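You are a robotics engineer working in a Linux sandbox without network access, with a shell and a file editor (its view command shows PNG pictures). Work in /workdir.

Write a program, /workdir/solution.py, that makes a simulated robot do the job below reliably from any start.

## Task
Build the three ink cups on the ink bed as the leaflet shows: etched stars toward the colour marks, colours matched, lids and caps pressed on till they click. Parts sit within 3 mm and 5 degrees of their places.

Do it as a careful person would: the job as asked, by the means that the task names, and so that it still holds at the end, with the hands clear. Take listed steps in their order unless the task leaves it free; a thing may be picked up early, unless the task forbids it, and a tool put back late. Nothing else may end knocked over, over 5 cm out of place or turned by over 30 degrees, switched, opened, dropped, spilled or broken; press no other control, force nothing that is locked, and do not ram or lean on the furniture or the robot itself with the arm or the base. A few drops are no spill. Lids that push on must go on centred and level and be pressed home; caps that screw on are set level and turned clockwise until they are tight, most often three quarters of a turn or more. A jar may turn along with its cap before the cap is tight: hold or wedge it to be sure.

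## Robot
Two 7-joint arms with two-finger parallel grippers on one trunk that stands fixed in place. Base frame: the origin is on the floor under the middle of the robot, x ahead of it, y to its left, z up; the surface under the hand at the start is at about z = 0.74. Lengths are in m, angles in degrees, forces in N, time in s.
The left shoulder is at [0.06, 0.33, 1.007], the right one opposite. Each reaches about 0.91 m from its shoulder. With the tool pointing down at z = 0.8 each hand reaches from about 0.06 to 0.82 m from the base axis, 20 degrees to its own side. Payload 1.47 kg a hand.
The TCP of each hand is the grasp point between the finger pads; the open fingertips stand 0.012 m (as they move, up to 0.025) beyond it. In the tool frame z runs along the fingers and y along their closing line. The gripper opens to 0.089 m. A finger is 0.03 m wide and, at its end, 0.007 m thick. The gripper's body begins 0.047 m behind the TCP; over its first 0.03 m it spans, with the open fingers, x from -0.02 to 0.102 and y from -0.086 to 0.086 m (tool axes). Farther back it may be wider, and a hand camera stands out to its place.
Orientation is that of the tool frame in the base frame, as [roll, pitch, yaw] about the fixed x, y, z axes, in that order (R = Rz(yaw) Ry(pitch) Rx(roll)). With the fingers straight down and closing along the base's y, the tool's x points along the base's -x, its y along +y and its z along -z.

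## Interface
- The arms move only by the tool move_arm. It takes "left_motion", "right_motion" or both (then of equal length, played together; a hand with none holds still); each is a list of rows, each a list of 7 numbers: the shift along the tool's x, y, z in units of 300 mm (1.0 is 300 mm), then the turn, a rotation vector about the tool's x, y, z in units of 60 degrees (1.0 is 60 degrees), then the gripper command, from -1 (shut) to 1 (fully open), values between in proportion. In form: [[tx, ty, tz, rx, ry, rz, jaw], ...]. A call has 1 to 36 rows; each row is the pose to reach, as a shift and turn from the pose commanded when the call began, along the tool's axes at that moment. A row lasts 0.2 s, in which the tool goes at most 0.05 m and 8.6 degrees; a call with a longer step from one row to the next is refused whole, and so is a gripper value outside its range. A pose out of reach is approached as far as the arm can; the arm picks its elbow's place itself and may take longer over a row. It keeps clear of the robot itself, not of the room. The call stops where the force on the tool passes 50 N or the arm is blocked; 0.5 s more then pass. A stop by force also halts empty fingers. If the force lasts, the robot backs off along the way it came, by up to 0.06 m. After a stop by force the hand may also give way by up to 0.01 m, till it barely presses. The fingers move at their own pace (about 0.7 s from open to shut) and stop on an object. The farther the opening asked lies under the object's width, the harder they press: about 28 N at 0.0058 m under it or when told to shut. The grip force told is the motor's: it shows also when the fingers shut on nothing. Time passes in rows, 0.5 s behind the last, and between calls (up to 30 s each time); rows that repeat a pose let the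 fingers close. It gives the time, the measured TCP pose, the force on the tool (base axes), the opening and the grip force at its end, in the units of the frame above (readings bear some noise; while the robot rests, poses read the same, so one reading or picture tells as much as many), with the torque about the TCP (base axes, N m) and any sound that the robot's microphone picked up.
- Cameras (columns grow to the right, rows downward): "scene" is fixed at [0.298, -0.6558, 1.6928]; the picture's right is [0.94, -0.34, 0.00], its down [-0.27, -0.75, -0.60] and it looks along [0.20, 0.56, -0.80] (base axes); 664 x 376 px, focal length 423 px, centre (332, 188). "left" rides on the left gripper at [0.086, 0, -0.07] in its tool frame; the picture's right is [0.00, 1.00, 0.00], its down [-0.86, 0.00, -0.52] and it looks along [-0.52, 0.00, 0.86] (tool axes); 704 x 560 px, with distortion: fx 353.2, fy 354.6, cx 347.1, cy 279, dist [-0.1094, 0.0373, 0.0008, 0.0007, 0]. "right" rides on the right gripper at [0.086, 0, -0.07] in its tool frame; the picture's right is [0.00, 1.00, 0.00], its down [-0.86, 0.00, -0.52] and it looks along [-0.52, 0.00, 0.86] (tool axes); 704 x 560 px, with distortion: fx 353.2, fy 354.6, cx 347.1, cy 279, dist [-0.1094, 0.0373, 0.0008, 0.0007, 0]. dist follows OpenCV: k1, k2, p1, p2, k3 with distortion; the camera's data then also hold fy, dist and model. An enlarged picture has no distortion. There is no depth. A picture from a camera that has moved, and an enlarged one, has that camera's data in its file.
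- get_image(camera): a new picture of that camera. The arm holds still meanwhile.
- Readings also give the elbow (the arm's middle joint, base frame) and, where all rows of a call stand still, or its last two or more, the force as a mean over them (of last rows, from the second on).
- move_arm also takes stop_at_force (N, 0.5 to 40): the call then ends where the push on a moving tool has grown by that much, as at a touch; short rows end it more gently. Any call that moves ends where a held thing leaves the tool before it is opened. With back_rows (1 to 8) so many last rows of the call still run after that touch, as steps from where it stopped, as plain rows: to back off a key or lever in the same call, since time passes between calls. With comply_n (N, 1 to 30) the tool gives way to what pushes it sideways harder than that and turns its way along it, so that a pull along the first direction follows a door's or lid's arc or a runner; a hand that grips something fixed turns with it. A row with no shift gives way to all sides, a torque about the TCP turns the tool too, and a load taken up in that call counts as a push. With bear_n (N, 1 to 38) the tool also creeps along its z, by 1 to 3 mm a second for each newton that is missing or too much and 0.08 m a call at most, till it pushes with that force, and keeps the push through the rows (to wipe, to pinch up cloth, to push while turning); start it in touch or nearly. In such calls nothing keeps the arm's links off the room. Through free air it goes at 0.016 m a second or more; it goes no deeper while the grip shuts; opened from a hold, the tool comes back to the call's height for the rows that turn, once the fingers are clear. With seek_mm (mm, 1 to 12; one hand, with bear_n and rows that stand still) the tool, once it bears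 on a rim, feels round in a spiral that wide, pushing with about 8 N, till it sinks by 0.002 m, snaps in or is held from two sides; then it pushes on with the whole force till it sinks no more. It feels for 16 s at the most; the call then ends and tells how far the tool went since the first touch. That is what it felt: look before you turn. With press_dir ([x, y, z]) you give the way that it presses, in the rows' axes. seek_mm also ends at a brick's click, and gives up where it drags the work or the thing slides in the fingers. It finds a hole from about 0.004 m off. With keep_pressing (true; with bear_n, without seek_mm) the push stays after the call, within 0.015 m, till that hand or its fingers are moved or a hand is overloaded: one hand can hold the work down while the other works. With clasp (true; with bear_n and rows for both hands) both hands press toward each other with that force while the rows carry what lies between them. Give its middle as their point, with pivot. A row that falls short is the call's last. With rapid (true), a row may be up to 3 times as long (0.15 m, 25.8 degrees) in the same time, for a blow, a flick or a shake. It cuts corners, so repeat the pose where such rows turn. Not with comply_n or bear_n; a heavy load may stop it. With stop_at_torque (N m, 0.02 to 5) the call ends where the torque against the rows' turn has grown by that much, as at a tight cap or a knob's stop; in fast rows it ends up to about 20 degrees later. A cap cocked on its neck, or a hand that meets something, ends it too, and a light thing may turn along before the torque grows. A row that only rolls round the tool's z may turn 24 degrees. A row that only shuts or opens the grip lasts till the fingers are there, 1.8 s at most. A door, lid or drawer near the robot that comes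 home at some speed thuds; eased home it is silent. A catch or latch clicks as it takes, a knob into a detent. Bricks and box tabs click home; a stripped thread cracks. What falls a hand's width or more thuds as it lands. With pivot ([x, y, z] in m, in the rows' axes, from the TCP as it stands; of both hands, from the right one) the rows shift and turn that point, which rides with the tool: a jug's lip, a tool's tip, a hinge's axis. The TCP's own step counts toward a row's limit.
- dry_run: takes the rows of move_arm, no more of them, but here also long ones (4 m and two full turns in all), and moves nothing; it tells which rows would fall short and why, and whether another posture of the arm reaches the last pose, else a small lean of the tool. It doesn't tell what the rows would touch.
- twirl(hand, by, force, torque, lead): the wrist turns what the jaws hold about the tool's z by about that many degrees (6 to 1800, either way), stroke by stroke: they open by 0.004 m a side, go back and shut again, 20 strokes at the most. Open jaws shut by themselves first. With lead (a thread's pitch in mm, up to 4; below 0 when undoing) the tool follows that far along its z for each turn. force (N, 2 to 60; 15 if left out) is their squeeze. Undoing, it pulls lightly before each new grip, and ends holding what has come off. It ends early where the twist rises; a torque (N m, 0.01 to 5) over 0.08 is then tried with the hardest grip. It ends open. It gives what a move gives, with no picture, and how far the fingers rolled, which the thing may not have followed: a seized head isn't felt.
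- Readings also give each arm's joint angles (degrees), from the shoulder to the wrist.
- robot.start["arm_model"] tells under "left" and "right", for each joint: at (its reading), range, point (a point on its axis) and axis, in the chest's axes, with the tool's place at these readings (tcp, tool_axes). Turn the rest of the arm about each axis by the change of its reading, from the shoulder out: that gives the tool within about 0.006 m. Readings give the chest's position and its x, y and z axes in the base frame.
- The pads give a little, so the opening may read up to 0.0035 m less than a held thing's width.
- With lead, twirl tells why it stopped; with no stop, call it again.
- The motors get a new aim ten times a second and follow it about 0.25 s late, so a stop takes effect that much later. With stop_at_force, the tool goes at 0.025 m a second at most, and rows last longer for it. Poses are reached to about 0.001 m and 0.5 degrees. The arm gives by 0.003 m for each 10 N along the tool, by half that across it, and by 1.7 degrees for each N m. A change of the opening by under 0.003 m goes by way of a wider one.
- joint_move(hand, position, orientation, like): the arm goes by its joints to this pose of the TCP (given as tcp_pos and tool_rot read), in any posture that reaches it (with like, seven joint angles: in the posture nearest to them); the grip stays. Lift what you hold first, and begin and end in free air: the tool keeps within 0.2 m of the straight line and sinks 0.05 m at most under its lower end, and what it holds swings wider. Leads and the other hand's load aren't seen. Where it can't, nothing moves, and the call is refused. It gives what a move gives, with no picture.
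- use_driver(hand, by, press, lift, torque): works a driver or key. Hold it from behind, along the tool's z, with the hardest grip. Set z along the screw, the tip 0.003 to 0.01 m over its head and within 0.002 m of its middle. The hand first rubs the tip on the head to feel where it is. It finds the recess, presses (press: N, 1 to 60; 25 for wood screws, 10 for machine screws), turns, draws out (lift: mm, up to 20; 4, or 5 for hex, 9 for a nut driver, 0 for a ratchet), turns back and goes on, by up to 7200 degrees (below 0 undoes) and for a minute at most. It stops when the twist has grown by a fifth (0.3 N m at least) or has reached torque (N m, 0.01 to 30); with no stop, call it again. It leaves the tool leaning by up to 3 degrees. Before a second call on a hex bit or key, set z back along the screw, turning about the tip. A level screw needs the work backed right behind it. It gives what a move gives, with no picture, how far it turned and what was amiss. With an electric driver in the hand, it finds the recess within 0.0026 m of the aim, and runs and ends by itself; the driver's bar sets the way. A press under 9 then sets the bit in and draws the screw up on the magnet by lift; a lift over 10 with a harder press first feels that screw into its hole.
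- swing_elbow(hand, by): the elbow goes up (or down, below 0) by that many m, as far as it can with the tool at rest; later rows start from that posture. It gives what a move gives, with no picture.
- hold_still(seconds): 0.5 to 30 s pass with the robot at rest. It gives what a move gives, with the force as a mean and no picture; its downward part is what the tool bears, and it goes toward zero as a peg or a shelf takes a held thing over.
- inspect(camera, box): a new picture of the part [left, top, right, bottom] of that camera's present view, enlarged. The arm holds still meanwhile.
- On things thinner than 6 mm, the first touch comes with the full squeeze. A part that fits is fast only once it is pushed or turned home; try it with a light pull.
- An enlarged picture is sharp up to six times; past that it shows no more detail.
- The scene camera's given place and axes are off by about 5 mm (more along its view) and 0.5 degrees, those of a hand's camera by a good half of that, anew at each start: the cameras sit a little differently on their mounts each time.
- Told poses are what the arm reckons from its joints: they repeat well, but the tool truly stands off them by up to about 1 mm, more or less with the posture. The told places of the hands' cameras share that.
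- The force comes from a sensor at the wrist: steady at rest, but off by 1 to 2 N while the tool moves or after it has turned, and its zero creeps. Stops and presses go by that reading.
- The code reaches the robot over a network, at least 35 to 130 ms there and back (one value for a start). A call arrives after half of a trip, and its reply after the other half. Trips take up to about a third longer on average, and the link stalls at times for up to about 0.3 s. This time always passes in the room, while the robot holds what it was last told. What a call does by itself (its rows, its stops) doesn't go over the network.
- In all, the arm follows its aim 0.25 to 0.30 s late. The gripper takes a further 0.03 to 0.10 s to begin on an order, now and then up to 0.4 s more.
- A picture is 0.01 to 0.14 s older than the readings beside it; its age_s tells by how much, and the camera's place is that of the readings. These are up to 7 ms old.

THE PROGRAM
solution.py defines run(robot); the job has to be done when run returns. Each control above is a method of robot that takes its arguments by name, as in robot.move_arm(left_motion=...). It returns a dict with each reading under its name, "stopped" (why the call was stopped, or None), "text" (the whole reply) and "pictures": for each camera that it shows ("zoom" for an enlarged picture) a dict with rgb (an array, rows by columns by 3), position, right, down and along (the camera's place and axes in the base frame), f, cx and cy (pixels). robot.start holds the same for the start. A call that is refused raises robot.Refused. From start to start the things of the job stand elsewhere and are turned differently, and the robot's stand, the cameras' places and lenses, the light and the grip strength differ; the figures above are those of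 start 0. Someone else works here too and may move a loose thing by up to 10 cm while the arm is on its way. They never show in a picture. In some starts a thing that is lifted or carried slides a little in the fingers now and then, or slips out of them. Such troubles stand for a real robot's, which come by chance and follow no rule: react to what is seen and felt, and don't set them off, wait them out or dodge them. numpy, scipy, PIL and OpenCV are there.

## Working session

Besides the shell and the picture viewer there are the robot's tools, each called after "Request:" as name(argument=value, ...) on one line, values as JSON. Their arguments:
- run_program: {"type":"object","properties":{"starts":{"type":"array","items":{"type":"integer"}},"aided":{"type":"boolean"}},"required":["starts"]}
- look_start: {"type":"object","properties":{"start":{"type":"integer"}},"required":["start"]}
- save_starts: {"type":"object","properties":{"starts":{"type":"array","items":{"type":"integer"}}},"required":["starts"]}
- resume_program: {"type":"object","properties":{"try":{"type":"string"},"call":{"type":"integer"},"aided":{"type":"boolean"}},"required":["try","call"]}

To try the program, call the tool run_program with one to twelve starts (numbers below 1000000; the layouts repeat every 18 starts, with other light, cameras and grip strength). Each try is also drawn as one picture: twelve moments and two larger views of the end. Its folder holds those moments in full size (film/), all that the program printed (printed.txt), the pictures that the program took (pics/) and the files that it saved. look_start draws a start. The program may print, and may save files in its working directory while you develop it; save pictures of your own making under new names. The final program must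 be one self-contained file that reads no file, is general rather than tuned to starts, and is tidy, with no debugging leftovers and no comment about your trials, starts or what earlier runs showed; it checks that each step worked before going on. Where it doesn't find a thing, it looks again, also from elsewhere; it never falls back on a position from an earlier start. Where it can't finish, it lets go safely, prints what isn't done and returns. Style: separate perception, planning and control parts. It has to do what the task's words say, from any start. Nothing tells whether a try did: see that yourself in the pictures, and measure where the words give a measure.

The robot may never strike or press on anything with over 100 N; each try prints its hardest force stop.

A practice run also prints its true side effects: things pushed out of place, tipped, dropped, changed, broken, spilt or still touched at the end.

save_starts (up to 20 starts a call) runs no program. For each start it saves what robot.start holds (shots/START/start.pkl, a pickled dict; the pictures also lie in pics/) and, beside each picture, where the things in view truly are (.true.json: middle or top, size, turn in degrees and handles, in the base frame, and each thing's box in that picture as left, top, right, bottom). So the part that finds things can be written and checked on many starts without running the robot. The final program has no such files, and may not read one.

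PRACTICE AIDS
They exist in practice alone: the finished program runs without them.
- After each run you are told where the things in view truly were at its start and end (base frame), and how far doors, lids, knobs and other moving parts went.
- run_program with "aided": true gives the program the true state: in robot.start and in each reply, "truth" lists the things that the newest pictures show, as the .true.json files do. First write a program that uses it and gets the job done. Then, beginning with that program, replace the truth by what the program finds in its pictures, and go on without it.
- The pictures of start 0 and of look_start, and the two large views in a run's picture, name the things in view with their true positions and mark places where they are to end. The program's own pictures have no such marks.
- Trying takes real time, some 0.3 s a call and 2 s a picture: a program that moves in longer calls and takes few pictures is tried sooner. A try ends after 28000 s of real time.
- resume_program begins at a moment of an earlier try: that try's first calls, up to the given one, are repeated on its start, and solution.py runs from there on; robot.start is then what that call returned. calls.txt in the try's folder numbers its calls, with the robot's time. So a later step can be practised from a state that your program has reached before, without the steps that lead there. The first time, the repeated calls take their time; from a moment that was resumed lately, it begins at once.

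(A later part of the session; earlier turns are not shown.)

Request:
run_program(starts=[0,1,2,3,4,5], aided=true)

```text
start 0: the program ran to its end; ended at 47 s after 32 calls; force stops 0; side effects: none; picture: runs/010_start0/film.png
truly, at the start (base frame, m): etched plate middle [0.513, 0.462, 0.745], turned 113.0 degrees; etched plate middle [0.483, 0.337, 0.745], turned 61.0 degrees; etched plate middle [0.438, 0.101, 0.745], turned -124.0 degrees; cup frame middle [0.797, -0.166, 0.75], turned 90.0 degrees; doctor ring middle [0.83, 0.184, 0.746], turned -160.0 degrees; doctor ring middle [0.918, 0.402, 0.746], turned 39.0 degrees; doctor ring middle [0.774, 0.279, 0.746], turned 115.0 degrees; cup barrel middle [0.766, 0.07, 0.761], turned -151.0 degrees; cup barrel middle [0.559, 0.205, 0.761], turned 109.0 degrees; cup barrel middle [0.629, 0.288, 0.761], turned 113.0 degrees; magnet core middle [0.429, -0.125, 0.767], turned 79.0 degrees; magnet core middle [0.554, 0.058, 0.767], turned -145.0 degrees; magnet core middle [0.368, -0.271, 0.767], turned -131.0 degrees; cup lid middle [0.491, -0.249, 0.755], turned -110.0 degrees; cup lid middle [0.703, -0.474, 0.755], turned -33.0 degrees; cup lid middle [0.595, -0.387, 0.755], turned 125.0 degrees
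truly, at the end (base frame, m): etched plate middle [0.513, 0.462, 0.745], turned 113.0 degrees; etched plate middle [0.483, 0.337, 0.745], turned 61.0 degrees; etched plate middle [0.438, 0.101, 0.745], turned -124.0 degrees; cup frame middle [0.797, -0.166, 0.75], turned 90.0 degrees; doctor ring middle [0.83, 0.184, 0.746], turned -160.0 degrees; doctor ring middle [0.918, 0.402, 0.746], turned 39.0 degrees; doctor ring middle [0.774, 0.279, 0.746], turned 115.0 degrees; cup barrel middle [0.766, 0.07, 0.761], turned -151.0 degrees; cup barrel middle [0.559, 0.205, 0.761], turned 109.0 degrees; cup barrel middle [0.629, 0.288, 0.761], turned 113.0 degrees; magnet core middle [0.429, -0.125, 0.767], turned 79.0 degrees; magnet core middle [0.554, 0.058, 0.767], turned -145.0 degrees; magnet core middle [0.368, -0.271, 0.767], turned -131.0 degrees; cup lid middle [0.491, -0.249, 0.755], turned -110.0 degrees; cup lid middle [0.703, -0.474, 0.755], turned -33.0 degrees; cup lid middle [0.595, -0.387, 0.755], turned 125.0 degrees
view l [382.9 420.4 956.2   0.2  31.1  -0.1] dev [0.6 0.4 0.5] F [-0.5 -0.4 -1.1] w 88.8 dt 6.6   
view l [381.9 130.8 955.4   0.2  31.1   0. ] dev [-0.4  0.8 -0.3] F [-0.4 -0.1 -0.8] w 88.8 dt 2.8   
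view l [563.  128.7 956.6  -0.1  31.    0.1] dev [ 0.7 -1.3  0.9] F [ 0.  -0.8 -0.7] w 88.8 dt 1.7   
view l [742.  129.3 956.    0.1  31.    0.1] dev [-0.3 -0.7  0.3] F [-0.2  0.  -1.2] w 88.8 dt 2.2   
view l [741.6 420.  955.8   0.   31.    0. ] dev [-0.7  0.   0.1] F [ 0.  -0.1 -1.4] w 88.8 dt 2.3   
view l [563.3 419.8 955.6   0.1  31.1   0.1] dev [ 1.  -0.2 -0.1] F [-0.2 -0.4 -1.2] w 88.8 dt 2.2   
view l [599.6 474.3 948.6  80.   47.7   0.2] dev [ 0.6 -0.3 -0.7] F [ 0.1 -0.2 -0.6] w 88.8 dt 2.9   
view r [ 382.6 -420.2  956.    -0.1   30.9    0.3] dev [ 0.3 -0.2  0.3] F [ 0.1  0.4 -0.4] w 88.8 dt 19.5   
view r [ 381.3 -129.8  955.    -0.1   30.9   -0.3] dev [-1.   0.2 -0.7] F [-0.4  0.6 -0.6] w 88.8 dt 2.2   
view r [ 561.9 -129.9  955.1   -0.1   31.1    0. ] dev [-0.4  0.1 -0.6] F [-0.1  0.2 -0.6] w 88.8 dt 1.8   
view r [ 742.9 -128.9  956.5   -0.    31.    -0. ] dev [0.6 1.1 0.8] F [-0.4  0.5 -0.1] w 88.8 dt 1.7   
view r [ 743.  -418.7  956.2   -0.    31.2    0. ] dev [0.7 1.3 0.5] F [-0.2  0.5 -0.3] w 88.8 dt 2.8   
view r [ 562.8 -419.5  955.4    0.2   31.1   -0.2] dev [ 0.5  0.5 -0.3] F [ 0.   0.6 -0.3] w 88.8 dt 1.8   
view r [ 598.6 -476.4  949.2  -79.9   47.9    0.1] dev [-0.4 -1.8 -0.1] F [-0.4  0.2 -0.1] w 88.8 dt 3.7   
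['stopped', 'text', 'taken', 'truth', 'pictures']

start 1: the program ran to its end; ended at 48 s after 32 calls; force stops 0; side effects: none; picture: runs/010_start1/film.png
truly, at the start (base frame, m): etched plate middle [0.417, 0.169, 0.745], turned -126.0 degrees; etched plate middle [0.832, 0.488, 0.745], turned -20.0 degrees; etched plate middle [0.553, 0.031, 0.745], turned -75.0 degrees; cup frame middle [0.833, -0.077, 0.75], turned 72.0 degrees; doctor ring middle [0.689, 0.488, 0.746], turned -35.0 degrees; doctor ring middle [0.741, 0.231, 0.746], turned -78.0 degrees; doctor ring middle [0.54, 0.429, 0.746], turned 174.0 degrees; cup barrel middle [0.833, 0.285, 0.761], turned -124.0 degrees; cup barrel middle [0.744, 0.308, 0.761], turned 20.0 degrees; cup barrel middle [0.853, 0.175, 0.761], turned 9.0 degrees; magnet core middle [0.687, -0.415, 0.767], turned 80.0 degrees; magnet core middle [0.561, -0.065, 0.767], turned -28.0 degrees; magnet core middle [0.471, -0.179, 0.767], turned -64.0 degrees; cup lid middle [0.525, -0.265, 0.755], turned -165.0 degrees; cup lid middle [0.677, -0.289, 0.755], turned 141.0 degrees; cup lid middle [0.689, -0.507, 0.755], turned -105.0 degrees
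truly, at the end (base frame, m): etched plate middle [0.417, 0.169, 0.745], turned -126.0 degrees; etched plate middle [0.832, 0.488, 0.745], turned -20.0 degrees; etched plate middle [0.553, 0.031, 0.745], turned -75.0 degrees; cup frame middle [0.833, -0.077, 0.75], turned 72.0 degrees; doctor ring middle [0.689, 0.488, 0.746], turned -35.0 degrees; doctor ring middle [0.741, 0.231, 0.746], turned -78.0 degrees; doctor ring middle [0.54, 0.429, 0.746], turned 174.0 degrees; cup barrel middle [0.833, 0.285, 0.761], turned -124.0 degrees; cup barrel middle [0.744, 0.308, 0.761], turned 20.0 degrees; cup barrel middle [0.853, 0.175, 0.761], turned 9.0 degrees; magnet core middle [0.687, -0.415, 0.767], turned 80.0 degrees; magnet core middle [0.561, -0.065, 0.767], turned -28.0 degrees; magnet core middle [0.471, -0.179, 0.767], turned -64.0 degrees; cup lid middle [0.525, -0.265, 0.755], turned -165.0 degrees; cup lid middle [0.677, -0.289, 0.755], turned 141.0 degrees; cup lid middle [0.689, -0.507, 0.755], turned -105.0 degrees
view l [383.1 419.8 955.2  -0.2  30.9  -0.1] dev [ 0.8 -0.2 -0.5] F [-0.1 -0.9 -0.3] w 88.8 dt 6.5   
view l [381.7 129.6 956.   -0.   30.9   0.1] dev [-0.6 -0.4  0.3] F [ 0.1 -0.3  0.1] w 88.8 dt 2.2   
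view l [561.4 129.7 955.9  -0.   30.9  -0. ] dev [-0.9 -0.3  0.2] F [-0.1 -0.9 -0.4] w 88.8 dt 2.5   
view l [741.6 130.  955.6  -0.1  30.8  -0.1] dev [-0.7  0.  -0.1] F [-0.1 -0.3 -0.3] w 88.8 dt 1.8   
view l [743.5 419.1 956.4   0.   31.    0. ] dev [ 1.2 -0.9  0.7] F [ 0.2 -0.5 -0.3] w 88.8 dt 2.8   
view l [563.  420.7 954.8   0.   31.    0. ] dev [ 0.7  0.7 -0.9] F [ 0.  -0.5  0.1] w 88.8 dt 2.4   
view l [599.  474.1 949.5  80.   48.3   0.1] dev [-0.  -0.5  0.2] F [ 0.  -0.5 -0.2] w 88.8 dt 3.6   
view r [ 382.  -420.   955.9   -0.1   31.2    0.1] dev [-0.3  0.   0.2] F [2.1 5.4 4.4] w 88.8 dt 20.6   
view r [ 382.1 -130.   955.    -0.1   30.8   -0.1] dev [-0.2  0.  -0.7] F [1.8 5.1 4. ] w 88.8 dt 2.2   
view r [ 562.8 -129.4  956.4    0.1   30.7   -0. ] dev [0.5 0.6 0.7] F [2.1 5.8 4.3] w 88.8 dt 1.7   
view r [ 742.7 -130.   955.9   -0.    30.7   -0. ] dev [0.4 0.  0.2] F [2.1 5.7 4.3] w 88.8 dt 1.5   
view r [ 743.  -418.8  956.2    0.1   31.    -0.1] dev [0.7 1.2 0.5] F [2.1 5.2 4.2] w 88.8 dt 2.8   
view r [ 562.1 -420.1  954.8    0.1   31.1   -0.2] dev [-0.2 -0.1 -0.9] F [2.4 5.1 4.2] w 88.8 dt 1.8   
view r [ 598.7 -475.7  949.5  -80.2   48.1    0.3] dev [-0.3 -1.1  0.2] F [2.8 3.1 2.3] w 88.8 dt 3.6   
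['stopped', 'text', 'taken', 'truth', 'pictures']

start 2: the program ran to its end; ended at 46 s after 32 calls; force stops 0; side effects: none; picture: runs/010_start2/film.png
truly, at the start (base frame, m): etched plate middle [0.424, 0.366, 0.745], turned -173.0 degrees; etched plate middle [0.643, 0.206, 0.745], turned -154.0 degrees; etched plate middle [0.519, 0.083, 0.745], turned -12.0 degrees; cup frame middle [0.801, -0.131, 0.75], turned -92.0 degrees; doctor ring middle [0.744, 0.158, 0.746], turned 28.0 degrees; doctor ring middle [0.89, 0.328, 0.746], turned 42.0 degrees; doctor ring middle [0.534, 0.377, 0.746], turned 101.0 degrees; cup barrel middle [0.872, 0.21, 0.761], turned 57.0 degrees; cup barrel middle [0.62, 0.431, 0.761], turned 122.0 degrees; cup barrel middle [0.703, 0.321, 0.761], turned -73.0 degrees; magnet core middle [0.563, -0.321, 0.767], turned 41.0 degrees; magnet core middle [0.557, -0.131, 0.767], turned -85.0 degrees; magnet core middle [0.651, -0.336, 0.767], turned 92.0 degrees; cup lid middle [0.656, -0.424, 0.755], turned 20.0 degrees; cup lid middle [0.465, -0.101, 0.755], turned 11.0 degrees; cup lid middle [0.511, -0.56, 0.755], turned -148.0 degrees
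truly, at the end (base frame, m): etched plate middle [0.424, 0.366, 0.745], turned -173.0 degrees; etched plate middle [0.643, 0.206, 0.745], turned -154.0 degrees; etched plate middle [0.519, 0.083, 0.745], turned -12.0 degrees; cup frame middle [0.801, -0.131, 0.75], turned -92.0 degrees; doctor ring middle [0.744, 0.158, 0.746], turned 28.0 degrees; doctor ring middle [0.89, 0.328, 0.746], turned 42.0 degrees; doctor ring middle [0.534, 0.377, 0.746], turned 101.0 degrees; cup barrel middle [0.872, 0.21, 0.761], turned 57.0 degrees; cup barrel middle [0.62, 0.431, 0.761], turned 122.0 degrees; cup barrel middle [0.703, 0.321, 0.761], turned -73.0 degrees; magnet core middle [0.563, -0.321, 0.767], turned 41.0 degrees; magnet core middle [0.557, -0.131, 0.767], turned -85.0 degrees; magnet core middle [0.651, -0.336, 0.767], turned 92.0 degrees; cup lid middle [0.656, -0.424, 0.755], turned 20.0 degrees; cup lid middle [0.465, -0.101, 0.755], turned 11.0 degrees; cup lid middle [0.511, -0.56, 0.755], turned -148.0 degrees
view l [382.4 420.5 955.9  -0.1  30.8   0.1] dev [0.1 0.5 0.2] F [0.2 0.5 0. ] w 88.9 dt 6.6   
view l [382.3 130.4 955.1  -0.1  30.7   0.2] dev [-0.   0.4 -0.6] F [ 0.1 -0.1 -0.2] w 88.9 dt 2.8   
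view l [562.2 129.9 955.6  -0.1  30.9   0. ] dev [-0.1 -0.1 -0.1] F [ 0.3 -0.1 -0.6] w 88.9 dt 1.6   
view l [742.9 131.9 955.2  -0.1  30.8  -0.1] dev [ 0.6  1.9 -0.5] F [-0.7  0.3 -0.5] w 88.9 dt 1.7   
view l [741.9 418.3 957.3  -0.3  31.1  -0.2] dev [-0.4 -1.7  1.6] F [ 0.4 -0.1 -0.3] w 88.9 dt 2.0   
view l [562.3 419.3 955.3  -0.1  31.2   0.2] dev [-0.  -0.7 -0.4] F [ 0.   0.1 -0.1] w 88.9 dt 1.4   
view l [598.9 474.9 949.9  80.4  48.1  -0.2] dev [-0.1  0.3  0.6] F [ 0.   0.3 -0.4] w 88.9 dt 3.0   
view r [ 381.8 -419.5  955.6    0.3   30.9    0.1] dev [-0.5  0.5 -0.1] F [-0.8  0.7 -0.5] w 88.9 dt 17.9   
view r [ 383.  -131.1  955.3    0.    31.     0. ] dev [ 0.7 -1.1 -0.4] F [-0.7  0.8 -0.4] w 88.9 dt 2.8   
view r [ 561.8 -129.3  955.9   -0.1   31.    -0.1] dev [-0.5  0.7  0.2] F [-1.   0.6 -0.2] w 88.9 dt 2.3   
view r [ 742.  -130.2  955.9    0.1   30.8    0. ] dev [-0.3 -0.2  0.2] F [-1.4  1.5  0.1] w 88.9 dt 1.6   
view r [ 743.1 -420.   956.2    0.    31.     0. ] dev [0.8 0.  0.5] F [-1.   0.8 -0.4] w 88.9 dt 2.8   
view r [ 562.6 -418.8  955.8    0.    31.    -0.1] dev [0.3 1.2 0.1] F [-1.   0.6 -0.5] w 88.9 dt 1.8   
view r [ 599.2 -474.2  949.   -80.2   47.8    0. ] dev [ 0.2  0.4 -0.3] F [-0.3  0.4 -0.2] w 88.9 dt 2.8   
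['stopped', 'text', 'taken', 'truth', 'pictures']

start 3: the program ran to its end; ended at 49 s after 32 calls; force stops 0; side effects: none; picture: runs/010_start3/film.png
truly, at the start (base frame, m): etched plate middle [0.577, 0.529, 0.745], turned 124.0 degrees; etched plate middle [0.481, 0.379, 0.745], turned 67.0 degrees; etched plate middle [0.407, 0.172, 0.745], turned -169.0 degrees; cup frame middle [0.798, 0.103, 0.75], turned -90.0 degrees; doctor ring middle [0.538, 0.197, 0.746], turned 20.0 degrees; doctor ring middle [0.633, 0.385, 0.746], turned 7.0 degrees; doctor ring middle [0.9, 0.456, 0.746], turned 166.0 degrees; cup barrel middle [0.726, 0.575, 0.761], turned 57.0 degrees; cup barrel middle [0.733, 0.378, 0.761], turned -117.0 degrees; cup barrel middle [0.813, 0.315, 0.761], turned -10.0 degrees; magnet core middle [0.632, -0.126, 0.767], turned 119.0 degrees; magnet core middle [0.709, -0.124, 0.767], turned -154.0 degrees; magnet core middle [0.737, -0.295, 0.767], turned 8.0 degrees; cup lid middle [0.526, -0.087, 0.755], turned 12.0 degrees; cup lid middle [0.791, -0.113, 0.755], turned 88.0 degrees; cup lid middle [0.521, -0.179, 0.755], turned -21.0 degrees
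truly, at the end (base frame, m): etched plate middle [0.577, 0.529, 0.745], turned 124.0 degrees; etched plate middle [0.481, 0.379, 0.745], turned 67.0 degrees; etched plate middle [0.407, 0.172, 0.745], turned -169.0 degrees; cup frame middle [0.798, 0.103, 0.75], turned -90.0 degrees; doctor ring middle [0.538, 0.197, 0.746], turned 20.0 degrees; doctor ring middle [0.633, 0.385, 0.746], turned 7.0 degrees; doctor ring middle [0.9, 0.456, 0.746], turned 166.0 degrees; cup barrel middle [0.726, 0.575, 0.761], turned 57.0 degrees; cup barrel middle [0.733, 0.378, 0.761], turned -117.0 degrees; cup barrel middle [0.813, 0.315, 0.761], turned -10.0 degrees; magnet core middle [0.632, -0.126, 0.767], turned 119.0 degrees; magnet core middle [0.709, -0.124, 0.767], turned -154.0 degrees; magnet core middle [0.737, -0.295, 0.767], turned 8.0 degrees; cup lid middle [0.526, -0.087, 0.755], turned 12.0 degrees; cup lid middle [0.791, -0.113, 0.755], turned 88.0 degrees; cup lid middle [0.521, -0.179, 0.755], turned -21.0 degrees
view l [383.  419.7 956.    0.1  30.9   0.1] dev [ 0.7 -0.3  0.3] F [-0.2  0.2 -0.1] w 88.7 dt 6.6   
view l [382.4 131.  955.2  -0.1  31.    0. ] dev [ 0.1  1.  -0.5] F [ 0.   0.  -0.3] w 88.7 dt 2.8   
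view l [562.7 129.6 956.3  -0.1  30.9   0.1] dev [ 0.4 -0.4  0.6] F [-0.5 -0.2  0.4] w 88.7 dt 1.5   
view l [741.5 129.2 956.7  -0.1  31.1   0.1] dev [-0.8 -0.8  1. ] F [-0.4  0.5 -0.5] w 88.7 dt 2.2   
view l [741.7 419.7 955.5   0.   31.1  -0.1] dev [-0.6 -0.3 -0.2] F [-0.2 -0.1  0.1] w 88.7 dt 2.5   
view l [562.6 419.5 955.5   0.   31.   -0.1] dev [ 0.3 -0.5 -0.2] F [-0.6  0.3 -0.4] w 88.7 dt 2.2   
view l [599.  473.8 949.5  80.1  48.    0.1] dev [-0.  -0.8  0.2] F [-0.3  0.2  0.1] w 88.7 dt 2.9   
view r [ 382.7 -419.7  956.    -0.2   30.8    0.2] dev [0.4 0.3 0.3] F [ 0.9  0.4 -0.8] w 88.7 dt 20.3   
view r [ 382.1 -131.   955.8   -0.1   30.8    0.1] dev [-0.2 -1.   0.1] F [1.1 0.7 0. ] w 88.7 dt 2.8   
view r [ 562.  -129.4  956.1   -0.1   30.9    0.1] dev [-0.3  0.6  0.4] F [ 0.8  0.5 -0.1] w 88.7 dt 2.5   
view r [ 742.3 -129.2  955.8    0.1   30.9    0. ] dev [-0.   0.8  0.1] F [ 0.7  0.5 -0.8] w 88.7 dt 1.8   
view r [ 742.5 -420.6  956.3   -0.    31.     0.1] dev [ 0.2 -0.6  0.6] F [ 1.2 -0.1 -0.7] w 88.7 dt 2.2   
view r [ 562.8 -419.9  955.6    0.    31.1    0. ] dev [ 0.5  0.1 -0.1] F [ 1.2  0.5 -0.3] w 88.7 dt 1.8   
view r [ 598.9 -474.3  949.   -80.    48.1    0. ] dev [-0.1  0.3 -0.3] F [ 1.   0.3 -0.4] w 88.7 dt 2.9   
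['stopped', 'text', 'taken', 'truth', 'pictures']

start 4: the program ran to its end; ended at 50 s after 32 calls; force stops 0; side effects: none; picture: runs/010_start4/film.png
truly, at the start (base frame, m): etched plate middle [0.604, 0.379, 0.745], turned -84.0 degrees; etched plate middle [0.369, 0.308, 0.745], turned -79.0 degrees; etched plate middle [0.386, 0.15, 0.745], turned -66.0 degrees; cup frame middle [0.785, -0.166, 0.75], turned -86.0 degrees; doctor ring middle [0.594, 0.124, 0.746], turned 6.0 degrees; doctor ring middle [0.608, 0.261, 0.746], turned -150.0 degrees; doctor ring middle [0.842, 0.286, 0.746], turned -180.0 degrees; cup barrel middle [0.522, -0.053, 0.761], turned 174.0 degrees; cup barrel middle [0.829, 0.424, 0.761], turned 156.0 degrees; cup barrel middle [0.861, 0.155, 0.761], turned -149.0 degrees; magnet core middle [0.559, -0.227, 0.767], turned -8.0 degrees; magnet core middle [0.456, -0.342, 0.767], turned -10.0 degrees; magnet core middle [0.429, -0.557, 0.767], turned -112.0 degrees; cup lid middle [0.551, -0.393, 0.755], turned -86.0 degrees; cup lid middle [0.478, -0.138, 0.755], turned -91.0 degrees; cup lid middle [0.727, -0.471, 0.755], turned 166.0 degrees
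truly, at the end (base frame, m): etched plate middle [0.604, 0.379, 0.745], turned -84.0 degrees; etched plate middle [0.369, 0.308, 0.745], turned -79.0 degrees; etched plate middle [0.386, 0.15, 0.745], turned -66.0 degrees; cup frame middle [0.785, -0.166, 0.75], turned -86.0 degrees; doctor ring middle [0.594, 0.124, 0.746], turned 6.0 degrees; doctor ring middle [0.608, 0.261, 0.746], turned -150.0 degrees; doctor ring middle [0.842, 0.286, 0.746], turned -180.0 degrees; cup barrel middle [0.522, -0.053, 0.761], turned 174.0 degrees; cup barrel middle [0.829, 0.424, 0.761], turned 156.0 degrees; cup barrel middle [0.861, 0.155, 0.761], turned -149.0 degrees; magnet core middle [0.559, -0.227, 0.767], turned -8.0 degrees; magnet core middle [0.456, -0.342, 0.767], turned -10.0 degrees; magnet core middle [0.429, -0.557, 0.767], turned -112.0 degrees; cup lid middle [0.551, -0.393, 0.755], turned -86.0 degrees; cup lid middle [0.478, -0.138, 0.755], turned -91.0 degrees; cup lid middle [0.727, -0.471, 0.755], turned 166.0 degrees
view l [382.8 419.3 956.7   0.1  31.   -0.1] dev [ 0.5 -0.7  1. ] F [-0.2  0.5  0.5] w 88.8 dt 6.6   
view l [382.  130.8 955.5   0.2  31.    0. ] dev [-0.3  0.8 -0.2] F [-0.4  0.6  0.6] w 88.8 dt 2.9   
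view l [561.9 129.3 955.1  -0.1  30.9   0.2] dev [-0.4 -0.7 -0.6] F [-0.5  0.4  0.8] w 88.8 dt 2.4   
view l [742.9 129.6 955.4  -0.   30.7   0.3] dev [ 0.6 -0.4 -0.3] F [-0.2  0.2  1.2] w 88.8 dt 1.7   
view l [743.2 418.9 955.4  -0.1  30.9   0.2] dev [ 0.9 -1.1 -0.3] F [-0.5  0.4  0.5] w 88.8 dt 2.9   
view l [561.7 419.3 954.1  -0.1  31.4  -0.1] dev [-0.6 -0.7 -1.6] F [-0.9  0.8  0. ] w 88.8 dt 1.6   
view l [599.7 474.2 950.5  80.   47.9  -0.1] dev [ 0.7 -0.4  1.2] F [-0.6  0.1  0.5] w 88.8 dt 2.9   
view r [ 382.4 -420.   955.7    0.1   31.1   -0.1] dev [ 0.1  0.  -0. ] F [-0.5 -0.2  0.4] w 88.8 dt 21.2   
view r [ 383.  -131.4  955.8   -0.1   31.1    0.1] dev [ 0.7 -1.4  0.1] F [-0.5  0.   0.7] w 88.8 dt 2.9   
view r [ 561.5 -129.4  955.7   -0.    31.1    0.1] dev [-0.8  0.6 -0. ] F [-0.3  0.   0.6] w 88.8 dt 2.2   
view r [ 742.1 -129.4  957.2    0.    31.     0.2] dev [-0.2  0.6  1.5] F [-0.5 -0.1  0.9] w 88.8 dt 1.7   
view r [ 743.1 -417.8  955.3   -0.1   31.1    0.1] dev [ 0.8  2.2 -0.4] F [-0.3 -0.3  0.4] w 88.8 dt 2.9   
view r [ 562.9 -419.   955.9   -0.1   31.2    0.1] dev [0.6 1.  0.2] F [-0.3 -0.2  0.7] w 88.8 dt 1.8   
view r [ 597.9 -476.1  949.2  -79.8   47.9   -0.3] dev [-1.1 -1.5 -0.1] F [-0.1 -0.3  0.5] w 88.8 dt 3.7   
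['stopped', 'text', 'taken', 'truth', 'pictures']

start 5: the program ran to its end; ended at 48 s after 32 calls; force stops 0; side effects: none; picture: runs/010_start5/film.png
truly, at the start (base frame, m): etched plate middle [0.583, 0.344, 0.745], turned -171.0 degrees; etched plate middle [0.577, 0.164, 0.745], turned 113.0 degrees; etched plate middle [0.367, 0.159, 0.745], turned -168.0 degrees; cup frame middle [0.798, -0.1, 0.75], turned -90.0 degrees; doctor ring middle [0.662, 0.294, 0.746], turned -96.0 degrees; doctor ring middle [0.755, 0.353, 0.746], turned 14.0 degrees; doctor ring middle [0.767, 0.173, 0.746], turned 32.0 degrees; cup barrel middle [0.388, 0.291, 0.761], turned 26.0 degrees; cup barrel middle [0.743, 0.272, 0.761], turned 151.0 degrees; cup barrel middle [0.535, 0.011, 0.761], turned -13.0 degrees; magnet core middle [0.605, -0.459, 0.767], turned 80.0 degrees; magnet core middle [0.704, -0.552, 0.767], turned -89.0 degrees; magnet core middle [0.472, -0.181, 0.767], turned 87.0 degrees; cup lid middle [0.796, -0.349, 0.755], turned -150.0 degrees; cup lid middle [0.525, -0.107, 0.755], turned -16.0 degrees; cup lid middle [0.44, -0.397, 0.755], turned 73.0 degrees
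truly, at the end (base frame, m): etched plate middle [0.583, 0.344, 0.745], turned -171.0 degrees; etched plate middle [0.577, 0.164, 0.745], turned 113.0 degrees; etched plate middle [0.367, 0.159, 0.745], turned -168.0 degrees; cup frame middle [0.798, -0.1, 0.75], turned -90.0 degrees; doctor ring middle [0.662, 0.294, 0.746], turned -96.0 degrees; doctor ring middle [0.755, 0.353, 0.746], turned 14.0 degrees; doctor ring middle [0.767, 0.173, 0.746], turned 32.0 degrees; cup barrel middle [0.388, 0.291, 0.761], turned 26.0 degrees; cup barrel middle [0.743, 0.272, 0.761], turned 151.0 degrees; cup barrel middle [0.535, 0.011, 0.761], turned -13.0 degrees; magnet core middle [0.605, -0.459, 0.767], turned 80.0 degrees; magnet core middle [0.704, -0.552, 0.767], turned -89.0 degrees; magnet core middle [0.472, -0.181, 0.767], turned 87.0 degrees; cup lid middle [0.796, -0.349, 0.755], turned -150.0 degrees; cup lid middle [0.525, -0.107, 0.755], turned -16.0 degrees; cup lid middle [0.44, -0.397, 0.755], turned 73.0 degrees
view l [382.1 420.5 955.7  -0.1  30.8   0.1] dev [-0.2  0.5 -0. ] F [-0.1 -0.4 -0.9] w 88.8 dt 6.7   
view l [382.8 129.4 955.5  -0.2  30.9   0.2] dev [ 0.5 -0.6 -0.2] F [ 0.3  0.2 -0.6] w 88.8 dt 2.2   
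view l [563.3 130.3 956.5   0.3  30.8   0.1] dev [1.  0.3 0.8] F [ 0.6 -0.2 -0.5] w 88.8 dt 1.5   
view l [742.3 129.7 956.4   0.1  31.2  -0.1] dev [-0.  -0.3  0.7] F [ 0.  -0.1 -0.7] w 88.8 dt 2.3   
view l [742.5 419.3 955.9   0.1  31.2  -0.1] dev [ 0.2 -0.7  0.2] F [ 0.3  0.1 -0.8] w 88.8 dt 2.9   
view l [562.8 420.7 955.2   0.1  31.2  -0.1] dev [ 0.5  0.7 -0.5] F [ 0.1  0.2 -0.8] w 88.8 dt 2.5   
view l [598.1 474.9 948.5  80.   48.1   0.1] dev [-0.9  0.3 -0.8] F [ 0.1  0.2 -0.6] w 88.8 dt 3.7   
view r [ 382.7 -420.8  955.9   -0.3   30.7   -0.1] dev [ 0.4 -0.8  0.2] F [0.3 0.  0.3] w 88.8 dt 20.8   
view r [ 382.5 -130.6  955.8    0.1   31.     0.1] dev [ 0.2 -0.6  0.1] F [-0.2 -0.2  0.9] w 88.8 dt 2.9   
view r [ 561.8 -129.2  956.5    0.2   30.8    0.1] dev [-0.5  0.8  0.8] F [0.  0.7 0.9] w 88.8 dt 1.5   
view r [ 742.2 -131.3  955.8    0.1   30.9    0.1] dev [-0.1 -1.3  0.1] F [-0.3  0.6  0.8] w 88.8 dt 1.8   
view r [ 742.3 -418.8  956.6    0.1   31.1   -0.1] dev [-0.   1.2  0.9] F [0.  0.6 0.2] w 88.8 dt 2.1   
view r [ 562.5 -420.1  954.9   -0.1   31.3   -0.3] dev [ 0.2 -0.1 -0.8] F [-0.2  0.1  0.5] w 88.8 dt 1.5   
view r [ 597.9 -474.2  949.3  -80.2   48.     0.2] dev [-1.1  0.4  0. ] F [0.1 0.3 0.7] w 88.8 dt 3.7   
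['stopped', 'text', 'taken', 'truth', 'pictures']
```

```bash
cd /workdir; ls runs; cat runs/010*/printed.txt
```

```text
002_start1
003_start0
004_start0
005_start0
006_start0
007_start0
008_start10
009_start0
010_start0
010_start1
010_start2
010_start3
010_start4
010_start5
view l [382.9 420.4 956.2   0.2  31.1  -0.1] dev [0.6 0.4 0.5] F [-0.5 -0.4 -1.1] w 88.8 dt 6.6   
view l [381.9 130.8 955.4   0.2  31.1   0. ] dev [-0.4  0.8 -0.3] F [-0.4 -0.1 -0.8] w 88.8 dt 2.8   
view l [563.  128.7 956.6  -0.1  31.    0.1] dev [ 0.7 -1.3  0.9] F [ 0.  -0.8 -0.7] w 88.8 dt 1.7   
view l [742.  129.3 956.    0.1  31.    0.1] dev [-0.3 -0.7  0.3] F [-0.2  0.  -1.2] w 88.8 dt 2.2   
view l [741.6 420.  955.8   0.   31.    0. ] dev [-0.7  0.   0.1] F [ 0.  -0.1 -1.4] w 88.8 dt 2.3   
view l [563.3 419.8 955.6   0.1  31.1   0.1] dev [ 1.  -0.2 -0.1] F [-0.2 -0.4 -1.2] w 88.8 dt 2.2   
view l [599.6 474.3 948.6  80.   47.7   0.2] dev [ 0.6 -0.3 -0.7] F [ 0.1 -0.2 -0.6] w 88.8 dt 2.9   
view r [ 382.6 -420.2  956.    -0.1   30.9    0.3] dev [ 0.3 -0.2  0.3] F [ 0.1  0.4 -0.4] w 88.8 dt 19.5   
view r [ 381.3 -129.8  955.    -0.1   30.9   -0.3] dev [-1.   0.2 -0.7] F [-0.4  0.6 -0.6] w 88.8 dt 2.2   
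view r [ 561.9 -129.9  955.1   -0.1   31.1    0. ] dev [-0.4  0.1 -0.6] F [-0.1  0.2 -0.6] w 88.8 dt 1.8   
view r [ 742.9 -128.9  956.5   -0.    31.    -0. ] dev [0.6 1.1 0.8] F [-0.4  0.5 -0.1] w 88.8 dt 1.7   
view r [ 743.  -418.7  956.2   -0.    31.2    0. ] dev [0.7 1.3 0.5] F [-0.2  0.5 -0.3] w 88.8 dt 2.8   
view r [ 562.8 -419.5  955.4    0.2   31.1   -0.2] dev [ 0.5  0.5 -0.3] F [ 0.   0.6 -0.3] w 88.8 dt 1.8   
view r [ 598.6 -476.4  949.2  -79.9   47.9    0.1] dev [-0.4 -1.8 -0.1] F [-0.4  0.2 -0.1] w 88.8 dt 3.7   
['stopped', 'text', 'taken', 'truth', 'pictures']
view l [383.1 419.8 955.2  -0.2  30.9  -0.1] dev [ 0.8 -0.2 -0.5] F [-0.1 -0.9 -0.3] w 88.8 dt 6.5   
view l [381.7 129.6 956.   -0.   30.9   0.1] dev [-0.6 -0.4  0.3] F [ 0.1 -0.3  0.1] w 88.8 dt 2.2   
view l [561.4 129.7 955.9  -0.   30.9  -0. ] dev [-0.9 -0.3  0.2] F [-0.1 -0.9 -0.4] w 88.8 dt 2.5   
view l [741.6 130.  955.6  -0.1  30.8  -0.1] dev [-0.7  0.  -0.1] F [-0.1 -0.3 -0.3] w 88.8 dt 1.8   
view l [743.5 419.1 956.4   0.   31.    0. ] dev [ 1.2 -0.9  0.7] F [ 0.2 -0.5 -0.3] w 88.8 dt 2.8   
view l [563.  420.7 954.8   0.   31.    0. ] dev [ 0.7  0.7 -0.9] F [ 0.  -0.5  0.1] w 88.8 dt 2.4   
view l [599.  474.1 949.5  80.   48.3   0.1] dev [-0.  -0.5  0.2] F [ 0.  -0.5 -0.2] w 88.8 dt 3.6   
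view r [ 382.  -420.   955.9   -0.1   31.2    0.1] dev [-0.3  0.   0.2] F [2.1 5.4 4.4] w 88.8 dt 20.6   
view r [ 382.1 -130.   955.    -0.1   30.8   -0.1] dev [-0.2  0.  -0.7] F [1.8 5.1 4. ] w 88.8 dt 2.2   
view r [ 562.8 -129.4  956.4    0.1   30.7   -0. ] dev [0.5 0.6 0.7] F [2.1 5.8 4.3] w 88.8 dt 1.7   
view r [ 742.7 -130.   955.9   -0.    30.7   -0. ] dev [0.4 0.  0.2] F [2.1 5.7 4.3] w 88.8 dt 1.5   
view r [ 743.  -418.8  956.2    0.1   31.    -0.1] dev [0.7 1.2 0.5] F [2.1 5.2 4.2] w 88.8 dt 2.8   
view r [ 562.1 -420.1  954.8    0.1   31.1   -0.2] dev [-0.2 -0.1 -0.9] F [2.4 5.1 4.2] w 88.8 dt 1.8   
view r [ 598.7 -475.7  949.5  -80.2   48.1    0.3] dev [-0.3 -1.1  0.2] F [2.8 3.1 2.3] w 88.8 dt 3.6   
['stopped', 'text', 'taken', 'truth', 'pictures']
view l [382.4 420.5 955.9  -0.1  30.8   0.1] dev [0.1 0.5 0.2] F [0.2 0.5 0. ] w 88.9 dt 6.6   
view l [382.3 130.4 955.1  -0.1  30.7   0.2] dev [-0.   0.4 -0.6] F [ 0.1 -0.1 -0.2] w 88.9 dt 2.8   
view l [562.2 129.9 955.6  -0.1  30.9   0. ] dev [-0.1 -0.1 -0.1] F [ 0.3 -0.1 -0.6] w 88.9 dt 1.6   
view l [742.9 131.9 955.2  -0.1  30.8  -0.1] dev [ 0.6  1.9 -0.5] F [-0.7  0.3 -0.5] w 88.9 dt 1.7   
view l [741.9 418.3 957.3  -0.3  31.1  -0.2] dev [-0.4 -1.7  1.6] F [ 0.4 -0.1 -0.3] w 88.9 dt 2.0   
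view l [562.3 419.3 955.3  -0.1  31.2   0.2] dev [-0.  -0.7 -0.4] F [ 0.   0.1 -0.1] w 88.9 dt 1.4   
view l [598.9 474.9 949.9  80.4  48.1  -0.2] dev [-0.1  0.3  0.6] F [ 0.   0.3 -0.4] w 88.9 dt 3.0   
view r [ 381.8 -419.5  955.6    0.3   30.9    0.1] dev [-0.5  0.5 -0.1] F [-0.8  0.7 -0.5] w 88.9 dt 17.9   
view r [ 383.  -131.1  955.3    0.    31.     0. ] dev [ 0.7 -1.1 -0.4] F [-0.7  0.8 -0.4] w 88.9 dt 2.8   
view r [ 561.8 -129.3  955.9   -0.1   31.    -0.1] dev [-0.5  0.7  0.2] F [-1.   0.6 -0.2] w 88.9 dt 2.3   
view r [ 742.  -130.2  955.9    0.1   30.8    0. ] dev [-0.3 -0.2  0.2] F [-1.4  1.5  0.1] w 88.9 dt 1.6   
view r [ 743.1 -420.   956.2    0.    31.     0. ] dev [0.8 0.  0.5] F [-1.   0.8 -0.4] w 88.9 dt 2.8   
view r [ 562.6 -418.8  955.8    0.    31.    -0.1] dev [0.3 1.2 0.1] F [-1.   0.6 -0.5] w 88.9 dt 1.8   
view r [ 599.2 -474.2  949.   -80.2   47.8    0. ] dev [ 0.2  0.4 -0.3] F [-0.3  0.4 -0.2] w 88.9 dt 2.8   
['stopped', 'text', 'taken', 'truth', 'pictures']
view l [383.  419.7 956.    0.1  30.9   0.1] dev [ 0.7 -0.3  0.3] F [-0.2  0.2 -0.1] w 88.7 dt 6.6   
view l [382.4 131.  955.2  -0.1  31.    0. ] dev [ 0.1  1.  -0.5] F [ 0.   0.  -0.3] w 88.7 dt 2.8   
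view l [562.7 129.6 956.3  -0.1  30.9   0.1] dev [ 0.4 -0.4  0.6] F [-0.5 -0.2  0.4] w 88.7 dt 1.5   
view l [741.5 129.2 956.7  -0.1  31.1   0.1] dev [-0.8 -0.8  1. ] F [-0.4  0.5 -0.5] w 88.7 dt 2.2   
view l [741.7 419.7 955.5   0.   31.1  -0.1] dev [-0.6 -0.3 -0.2] F [-0.2 -0.1  0.1] w 88.7 dt 2.5   
view l [562.6 419.5 955.5   0.   31.   -0.1] dev [ 0.3 -0.5 -0.2] F [-0.6  0.3 -0.4] w 88.7 dt 2.2   
view l [599.  473.8 949.5  80.1  48.    0.1] dev [-0.  -0.8  0.2] F [-0.3  0.2  0.1] w 88.7 dt 2.9   
view r [ 382.7 -419.7  956.    -0.2   30.8    0.2] dev [0.4 0.3 0.3] F [ 0.9  0.4 -0.8] w 88.7 dt 20.3   
view r [ 382.1 -131.   955.8   -0.1   30.8    0.1] dev [-0.2 -1.   0.1] F [1.1 0.7 0. ] w 88.7 dt 2.8   
view r [ 562.  -129.4  956.1   -0.1   30.9    0.1] dev [-0.3  0.6  0.4] F [ 0.8  0.5 -0.1] w 88.7 dt 2.5   
view r [ 742.3 -129.2  955.8    0.1   30.9    0. ] dev [-0.   0.8  0.1] F [ 0.7  0.5 -0.8] w 88.7 dt 1.8   
view r [ 742.5 -420.6  956.3   -0.    31.     0.1] dev [ 0.2 -0.6  0.6] F [ 1.2 -0.1 -0.7] w 88.7 dt 2.2   
view r [ 562.8 -419.9  955.6    0.    31.1    0. ] dev [ 0.5  0.1 -0.1] F [ 1.2  0.5 -0.3] w 88.7 dt 1.8   
view r [ 598.9 -474.3  949.   -80.    48.1    0. ] dev [-0.1  0.3 -0.3] F [ 1.   0.3 -0.4] w 88.7 dt 2.9   
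['stopped', 'text', 'taken', 'truth', 'pictures']
view l [382.8 419.3 956.7   0.1  31.   -0.1] dev [ 0.5 -0.7  1. ] F [-0.2  0.5  0.5] w 88.8 dt 6.6   
view l [382.  130.8 955.5   0.2  31.    0. ] dev [-0.3  0.8 -0.2] F [-0.4  0.6  0.6] w 88.8 dt 2.9   
view l [561.9 129.3 955.1  -0.1  30.9   0.2] dev [-0.4 -0.7 -0.6] F [-0.5  0.4  0.8] w 88.8 dt 2.4   
view l [742.9 129.6 955.4  -0.   30.7   0.3] dev [ 0.6 -0.4 -0.3] F [-0.2  0.2  1.2] w 88.8 dt 1.7   
view l [743.2 418.9 955.4  -0.1  30.9   0.2] dev [ 0.9 -1.1 -0.3] F [-0.5  0.4  0.5] w 88.8 dt 2.9   
view l [561.7 419.3 954.1  -0.1  31.4  -0.1] dev [-0.6 -0.7 -1.6] F [-0.9  0.8  0. ] w 88.8 dt 1.6   
view l [599.7 474.2 950.5  80.   47.9  -0.1] dev [ 0.7 -0.4  1.2] F [-0.6  0.1  0.5] w 88.8 dt 2.9   
view r [ 382.4 -420.   955.7    0.1   31.1   -0.1] dev [ 0.1  0.  -0. ] F [-0.5 -0.2  0.4] w 88.8 dt 21.2   
view r [ 383.  -131.4  955.8   -0.1   31.1    0.1] dev [ 0.7 -1.4  0.1] F [-0.5  0.   0.7] w 88.8 dt 2.9   
view r [ 561.5 -129.4  955.7   -0.    31.1    0.1] dev [-0.8  0.6 -0. ] F [-0.3  0.   0.6] w 88.8 dt 2.2   
view r [ 742.1 -129.4  957.2    0.    31.     0.2] dev [-0.2  0.6  1.5] F [-0.5 -0.1  0.9] w 88.8 dt 1.7   
view r [ 743.1 -417.8  955.3   -0.1   31.1    0.1] dev [ 0.8  2.2 -0.4] F [-0.3 -0.3  0.4] w 88.8 dt 2.9   
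view r [ 562.9 -419.   955.9   -0.1   31.2    0.1] dev [0.6 1.  0.2] F [-0.3 -0.2  0.7] w 88.8 dt 1.8   
view r [ 597.9 -476.1  949.2  -79.8   47.9   -0.3] dev [-1.1 -1.5 -0.1] F [-0.1 -0.3  0.5] w 88.8 dt 3.7   
['stopped', 'text', 'taken', 'truth', 'pictures']
view l [382.1 420.5 955.7  -0.1  30.8   0.1] dev [-0.2  0.5 -0. ] F [-0.1 -0.4 -0.9] w 88.8 dt 6.7   
view l [382.8 129.4 955.5  -0.2  30.9   0.2] dev [ 0.5 -0.6 -0.2] F [ 0.3  0.2 -0.6] w 88.8 dt 2.2   
view l [563.3 130.3 956.5   0.3  30.8   0.1] dev [1.  0.3 0.8] F [ 0.6 -0.2 -0.5] w 88.8 dt 1.5   
view l [742.3 129.7 956.4   0.1  31.2  -0.1] dev [-0.  -0.3  0.7] F [ 0.  -0.1 -0.7] w 88.8 dt 2.3   
view l [742.5 419.3 955.9   0.1  31.2  -0.1] dev [ 0.2 -0.7  0.2] F [ 0.3  0.1 -0.8] w 88.8 dt 2.9   
view l [562.8 420.7 955.2   0.1  31.2  -0.1] dev [ 0.5  0.7 -0.5] F [ 0.1  0.2 -0.8] w 88.8 dt 2.5   
view l [598.1 474.9 948.5  80.   48.1   0.1] dev [-0.9  0.3 -0.8] F [ 0.1  0.2 -0.6] w 88.8 dt 3.7   
view r [ 382.7 -420.8  955.9   -0.3   30.7   -0.1] dev [ 0.4 -0.8  0.2] F [0.3 0.  0.3] w 88.8 dt 20.8   
view r [ 382.5 -130.6  955.8    0.1   31.     0.1] dev [ 0.2 -0.6  0.1] F [-0.2 -0.2  0.9] w 88.8 dt 2.9   
view r [ 561.8 -129.2  956.5    0.2   30.8    0.1] dev [-0.5  0.8  0.8] F [0.  0.7 0.9] w 88.8 dt 1.5   
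view r [ 742.2 -131.3  955.8    0.1   30.9    0.1] dev [-0.1 -1.3  0.1] F [-0.3  0.6  0.8] w 88.8 dt 1.8   
view r [ 742.3 -418.8  956.6    0.1   31.1   -0.1] dev [-0.   1.2  0.9] F [0.  0.6 0.2] w 88.8 dt 2.1   
view r [ 562.5 -420.1  954.9   -0.1   31.3   -0.3] dev [ 0.2 -0.1 -0.8] F [-0.2  0.1  0.5] w 88.8 dt 1.5   
view r [ 597.9 -474.2  949.3  -80.2   48.     0.2] dev [-1.1  0.4  0. ] F [0.1 0.3 0.7] w 88.8 dt 3.7   
['stopped', 'text', 'taken', 'truth', 'pictures']
```

```bash
cd /workdir; sed -i "s/A.say('view'); //; s/    print(p\['keys'\])//" solution.py; tail -8 solution.py
```

```text
    for A in (L, R): A.go([400, 360 * A.side, 1000, A.cmd[3] / 2], [380, 380 * A.side, 980, 0, 10, 0])
    for A in (L, R):
        s = A.side
        for k, (x, y, az, tilt) in enumerate(((420, 420, 0, 31), (420, 130, 0, 31), (600, 130, 0, 31), (780, 130, 0, 31), (780, 420, 0, 31), (600, 420, 0, 31), (600, 480, 80, 48))):
            q = np.r_[np.array([x, y * s, 1060]) - attitude(az * s, tilt) @ CAM, az * s, tilt, 0]
            A.go(q); p = A.shot('s_%s_%d' % (A.h, k))
        A.go([380, 380 * s, 980, 0, 10, 0])
```

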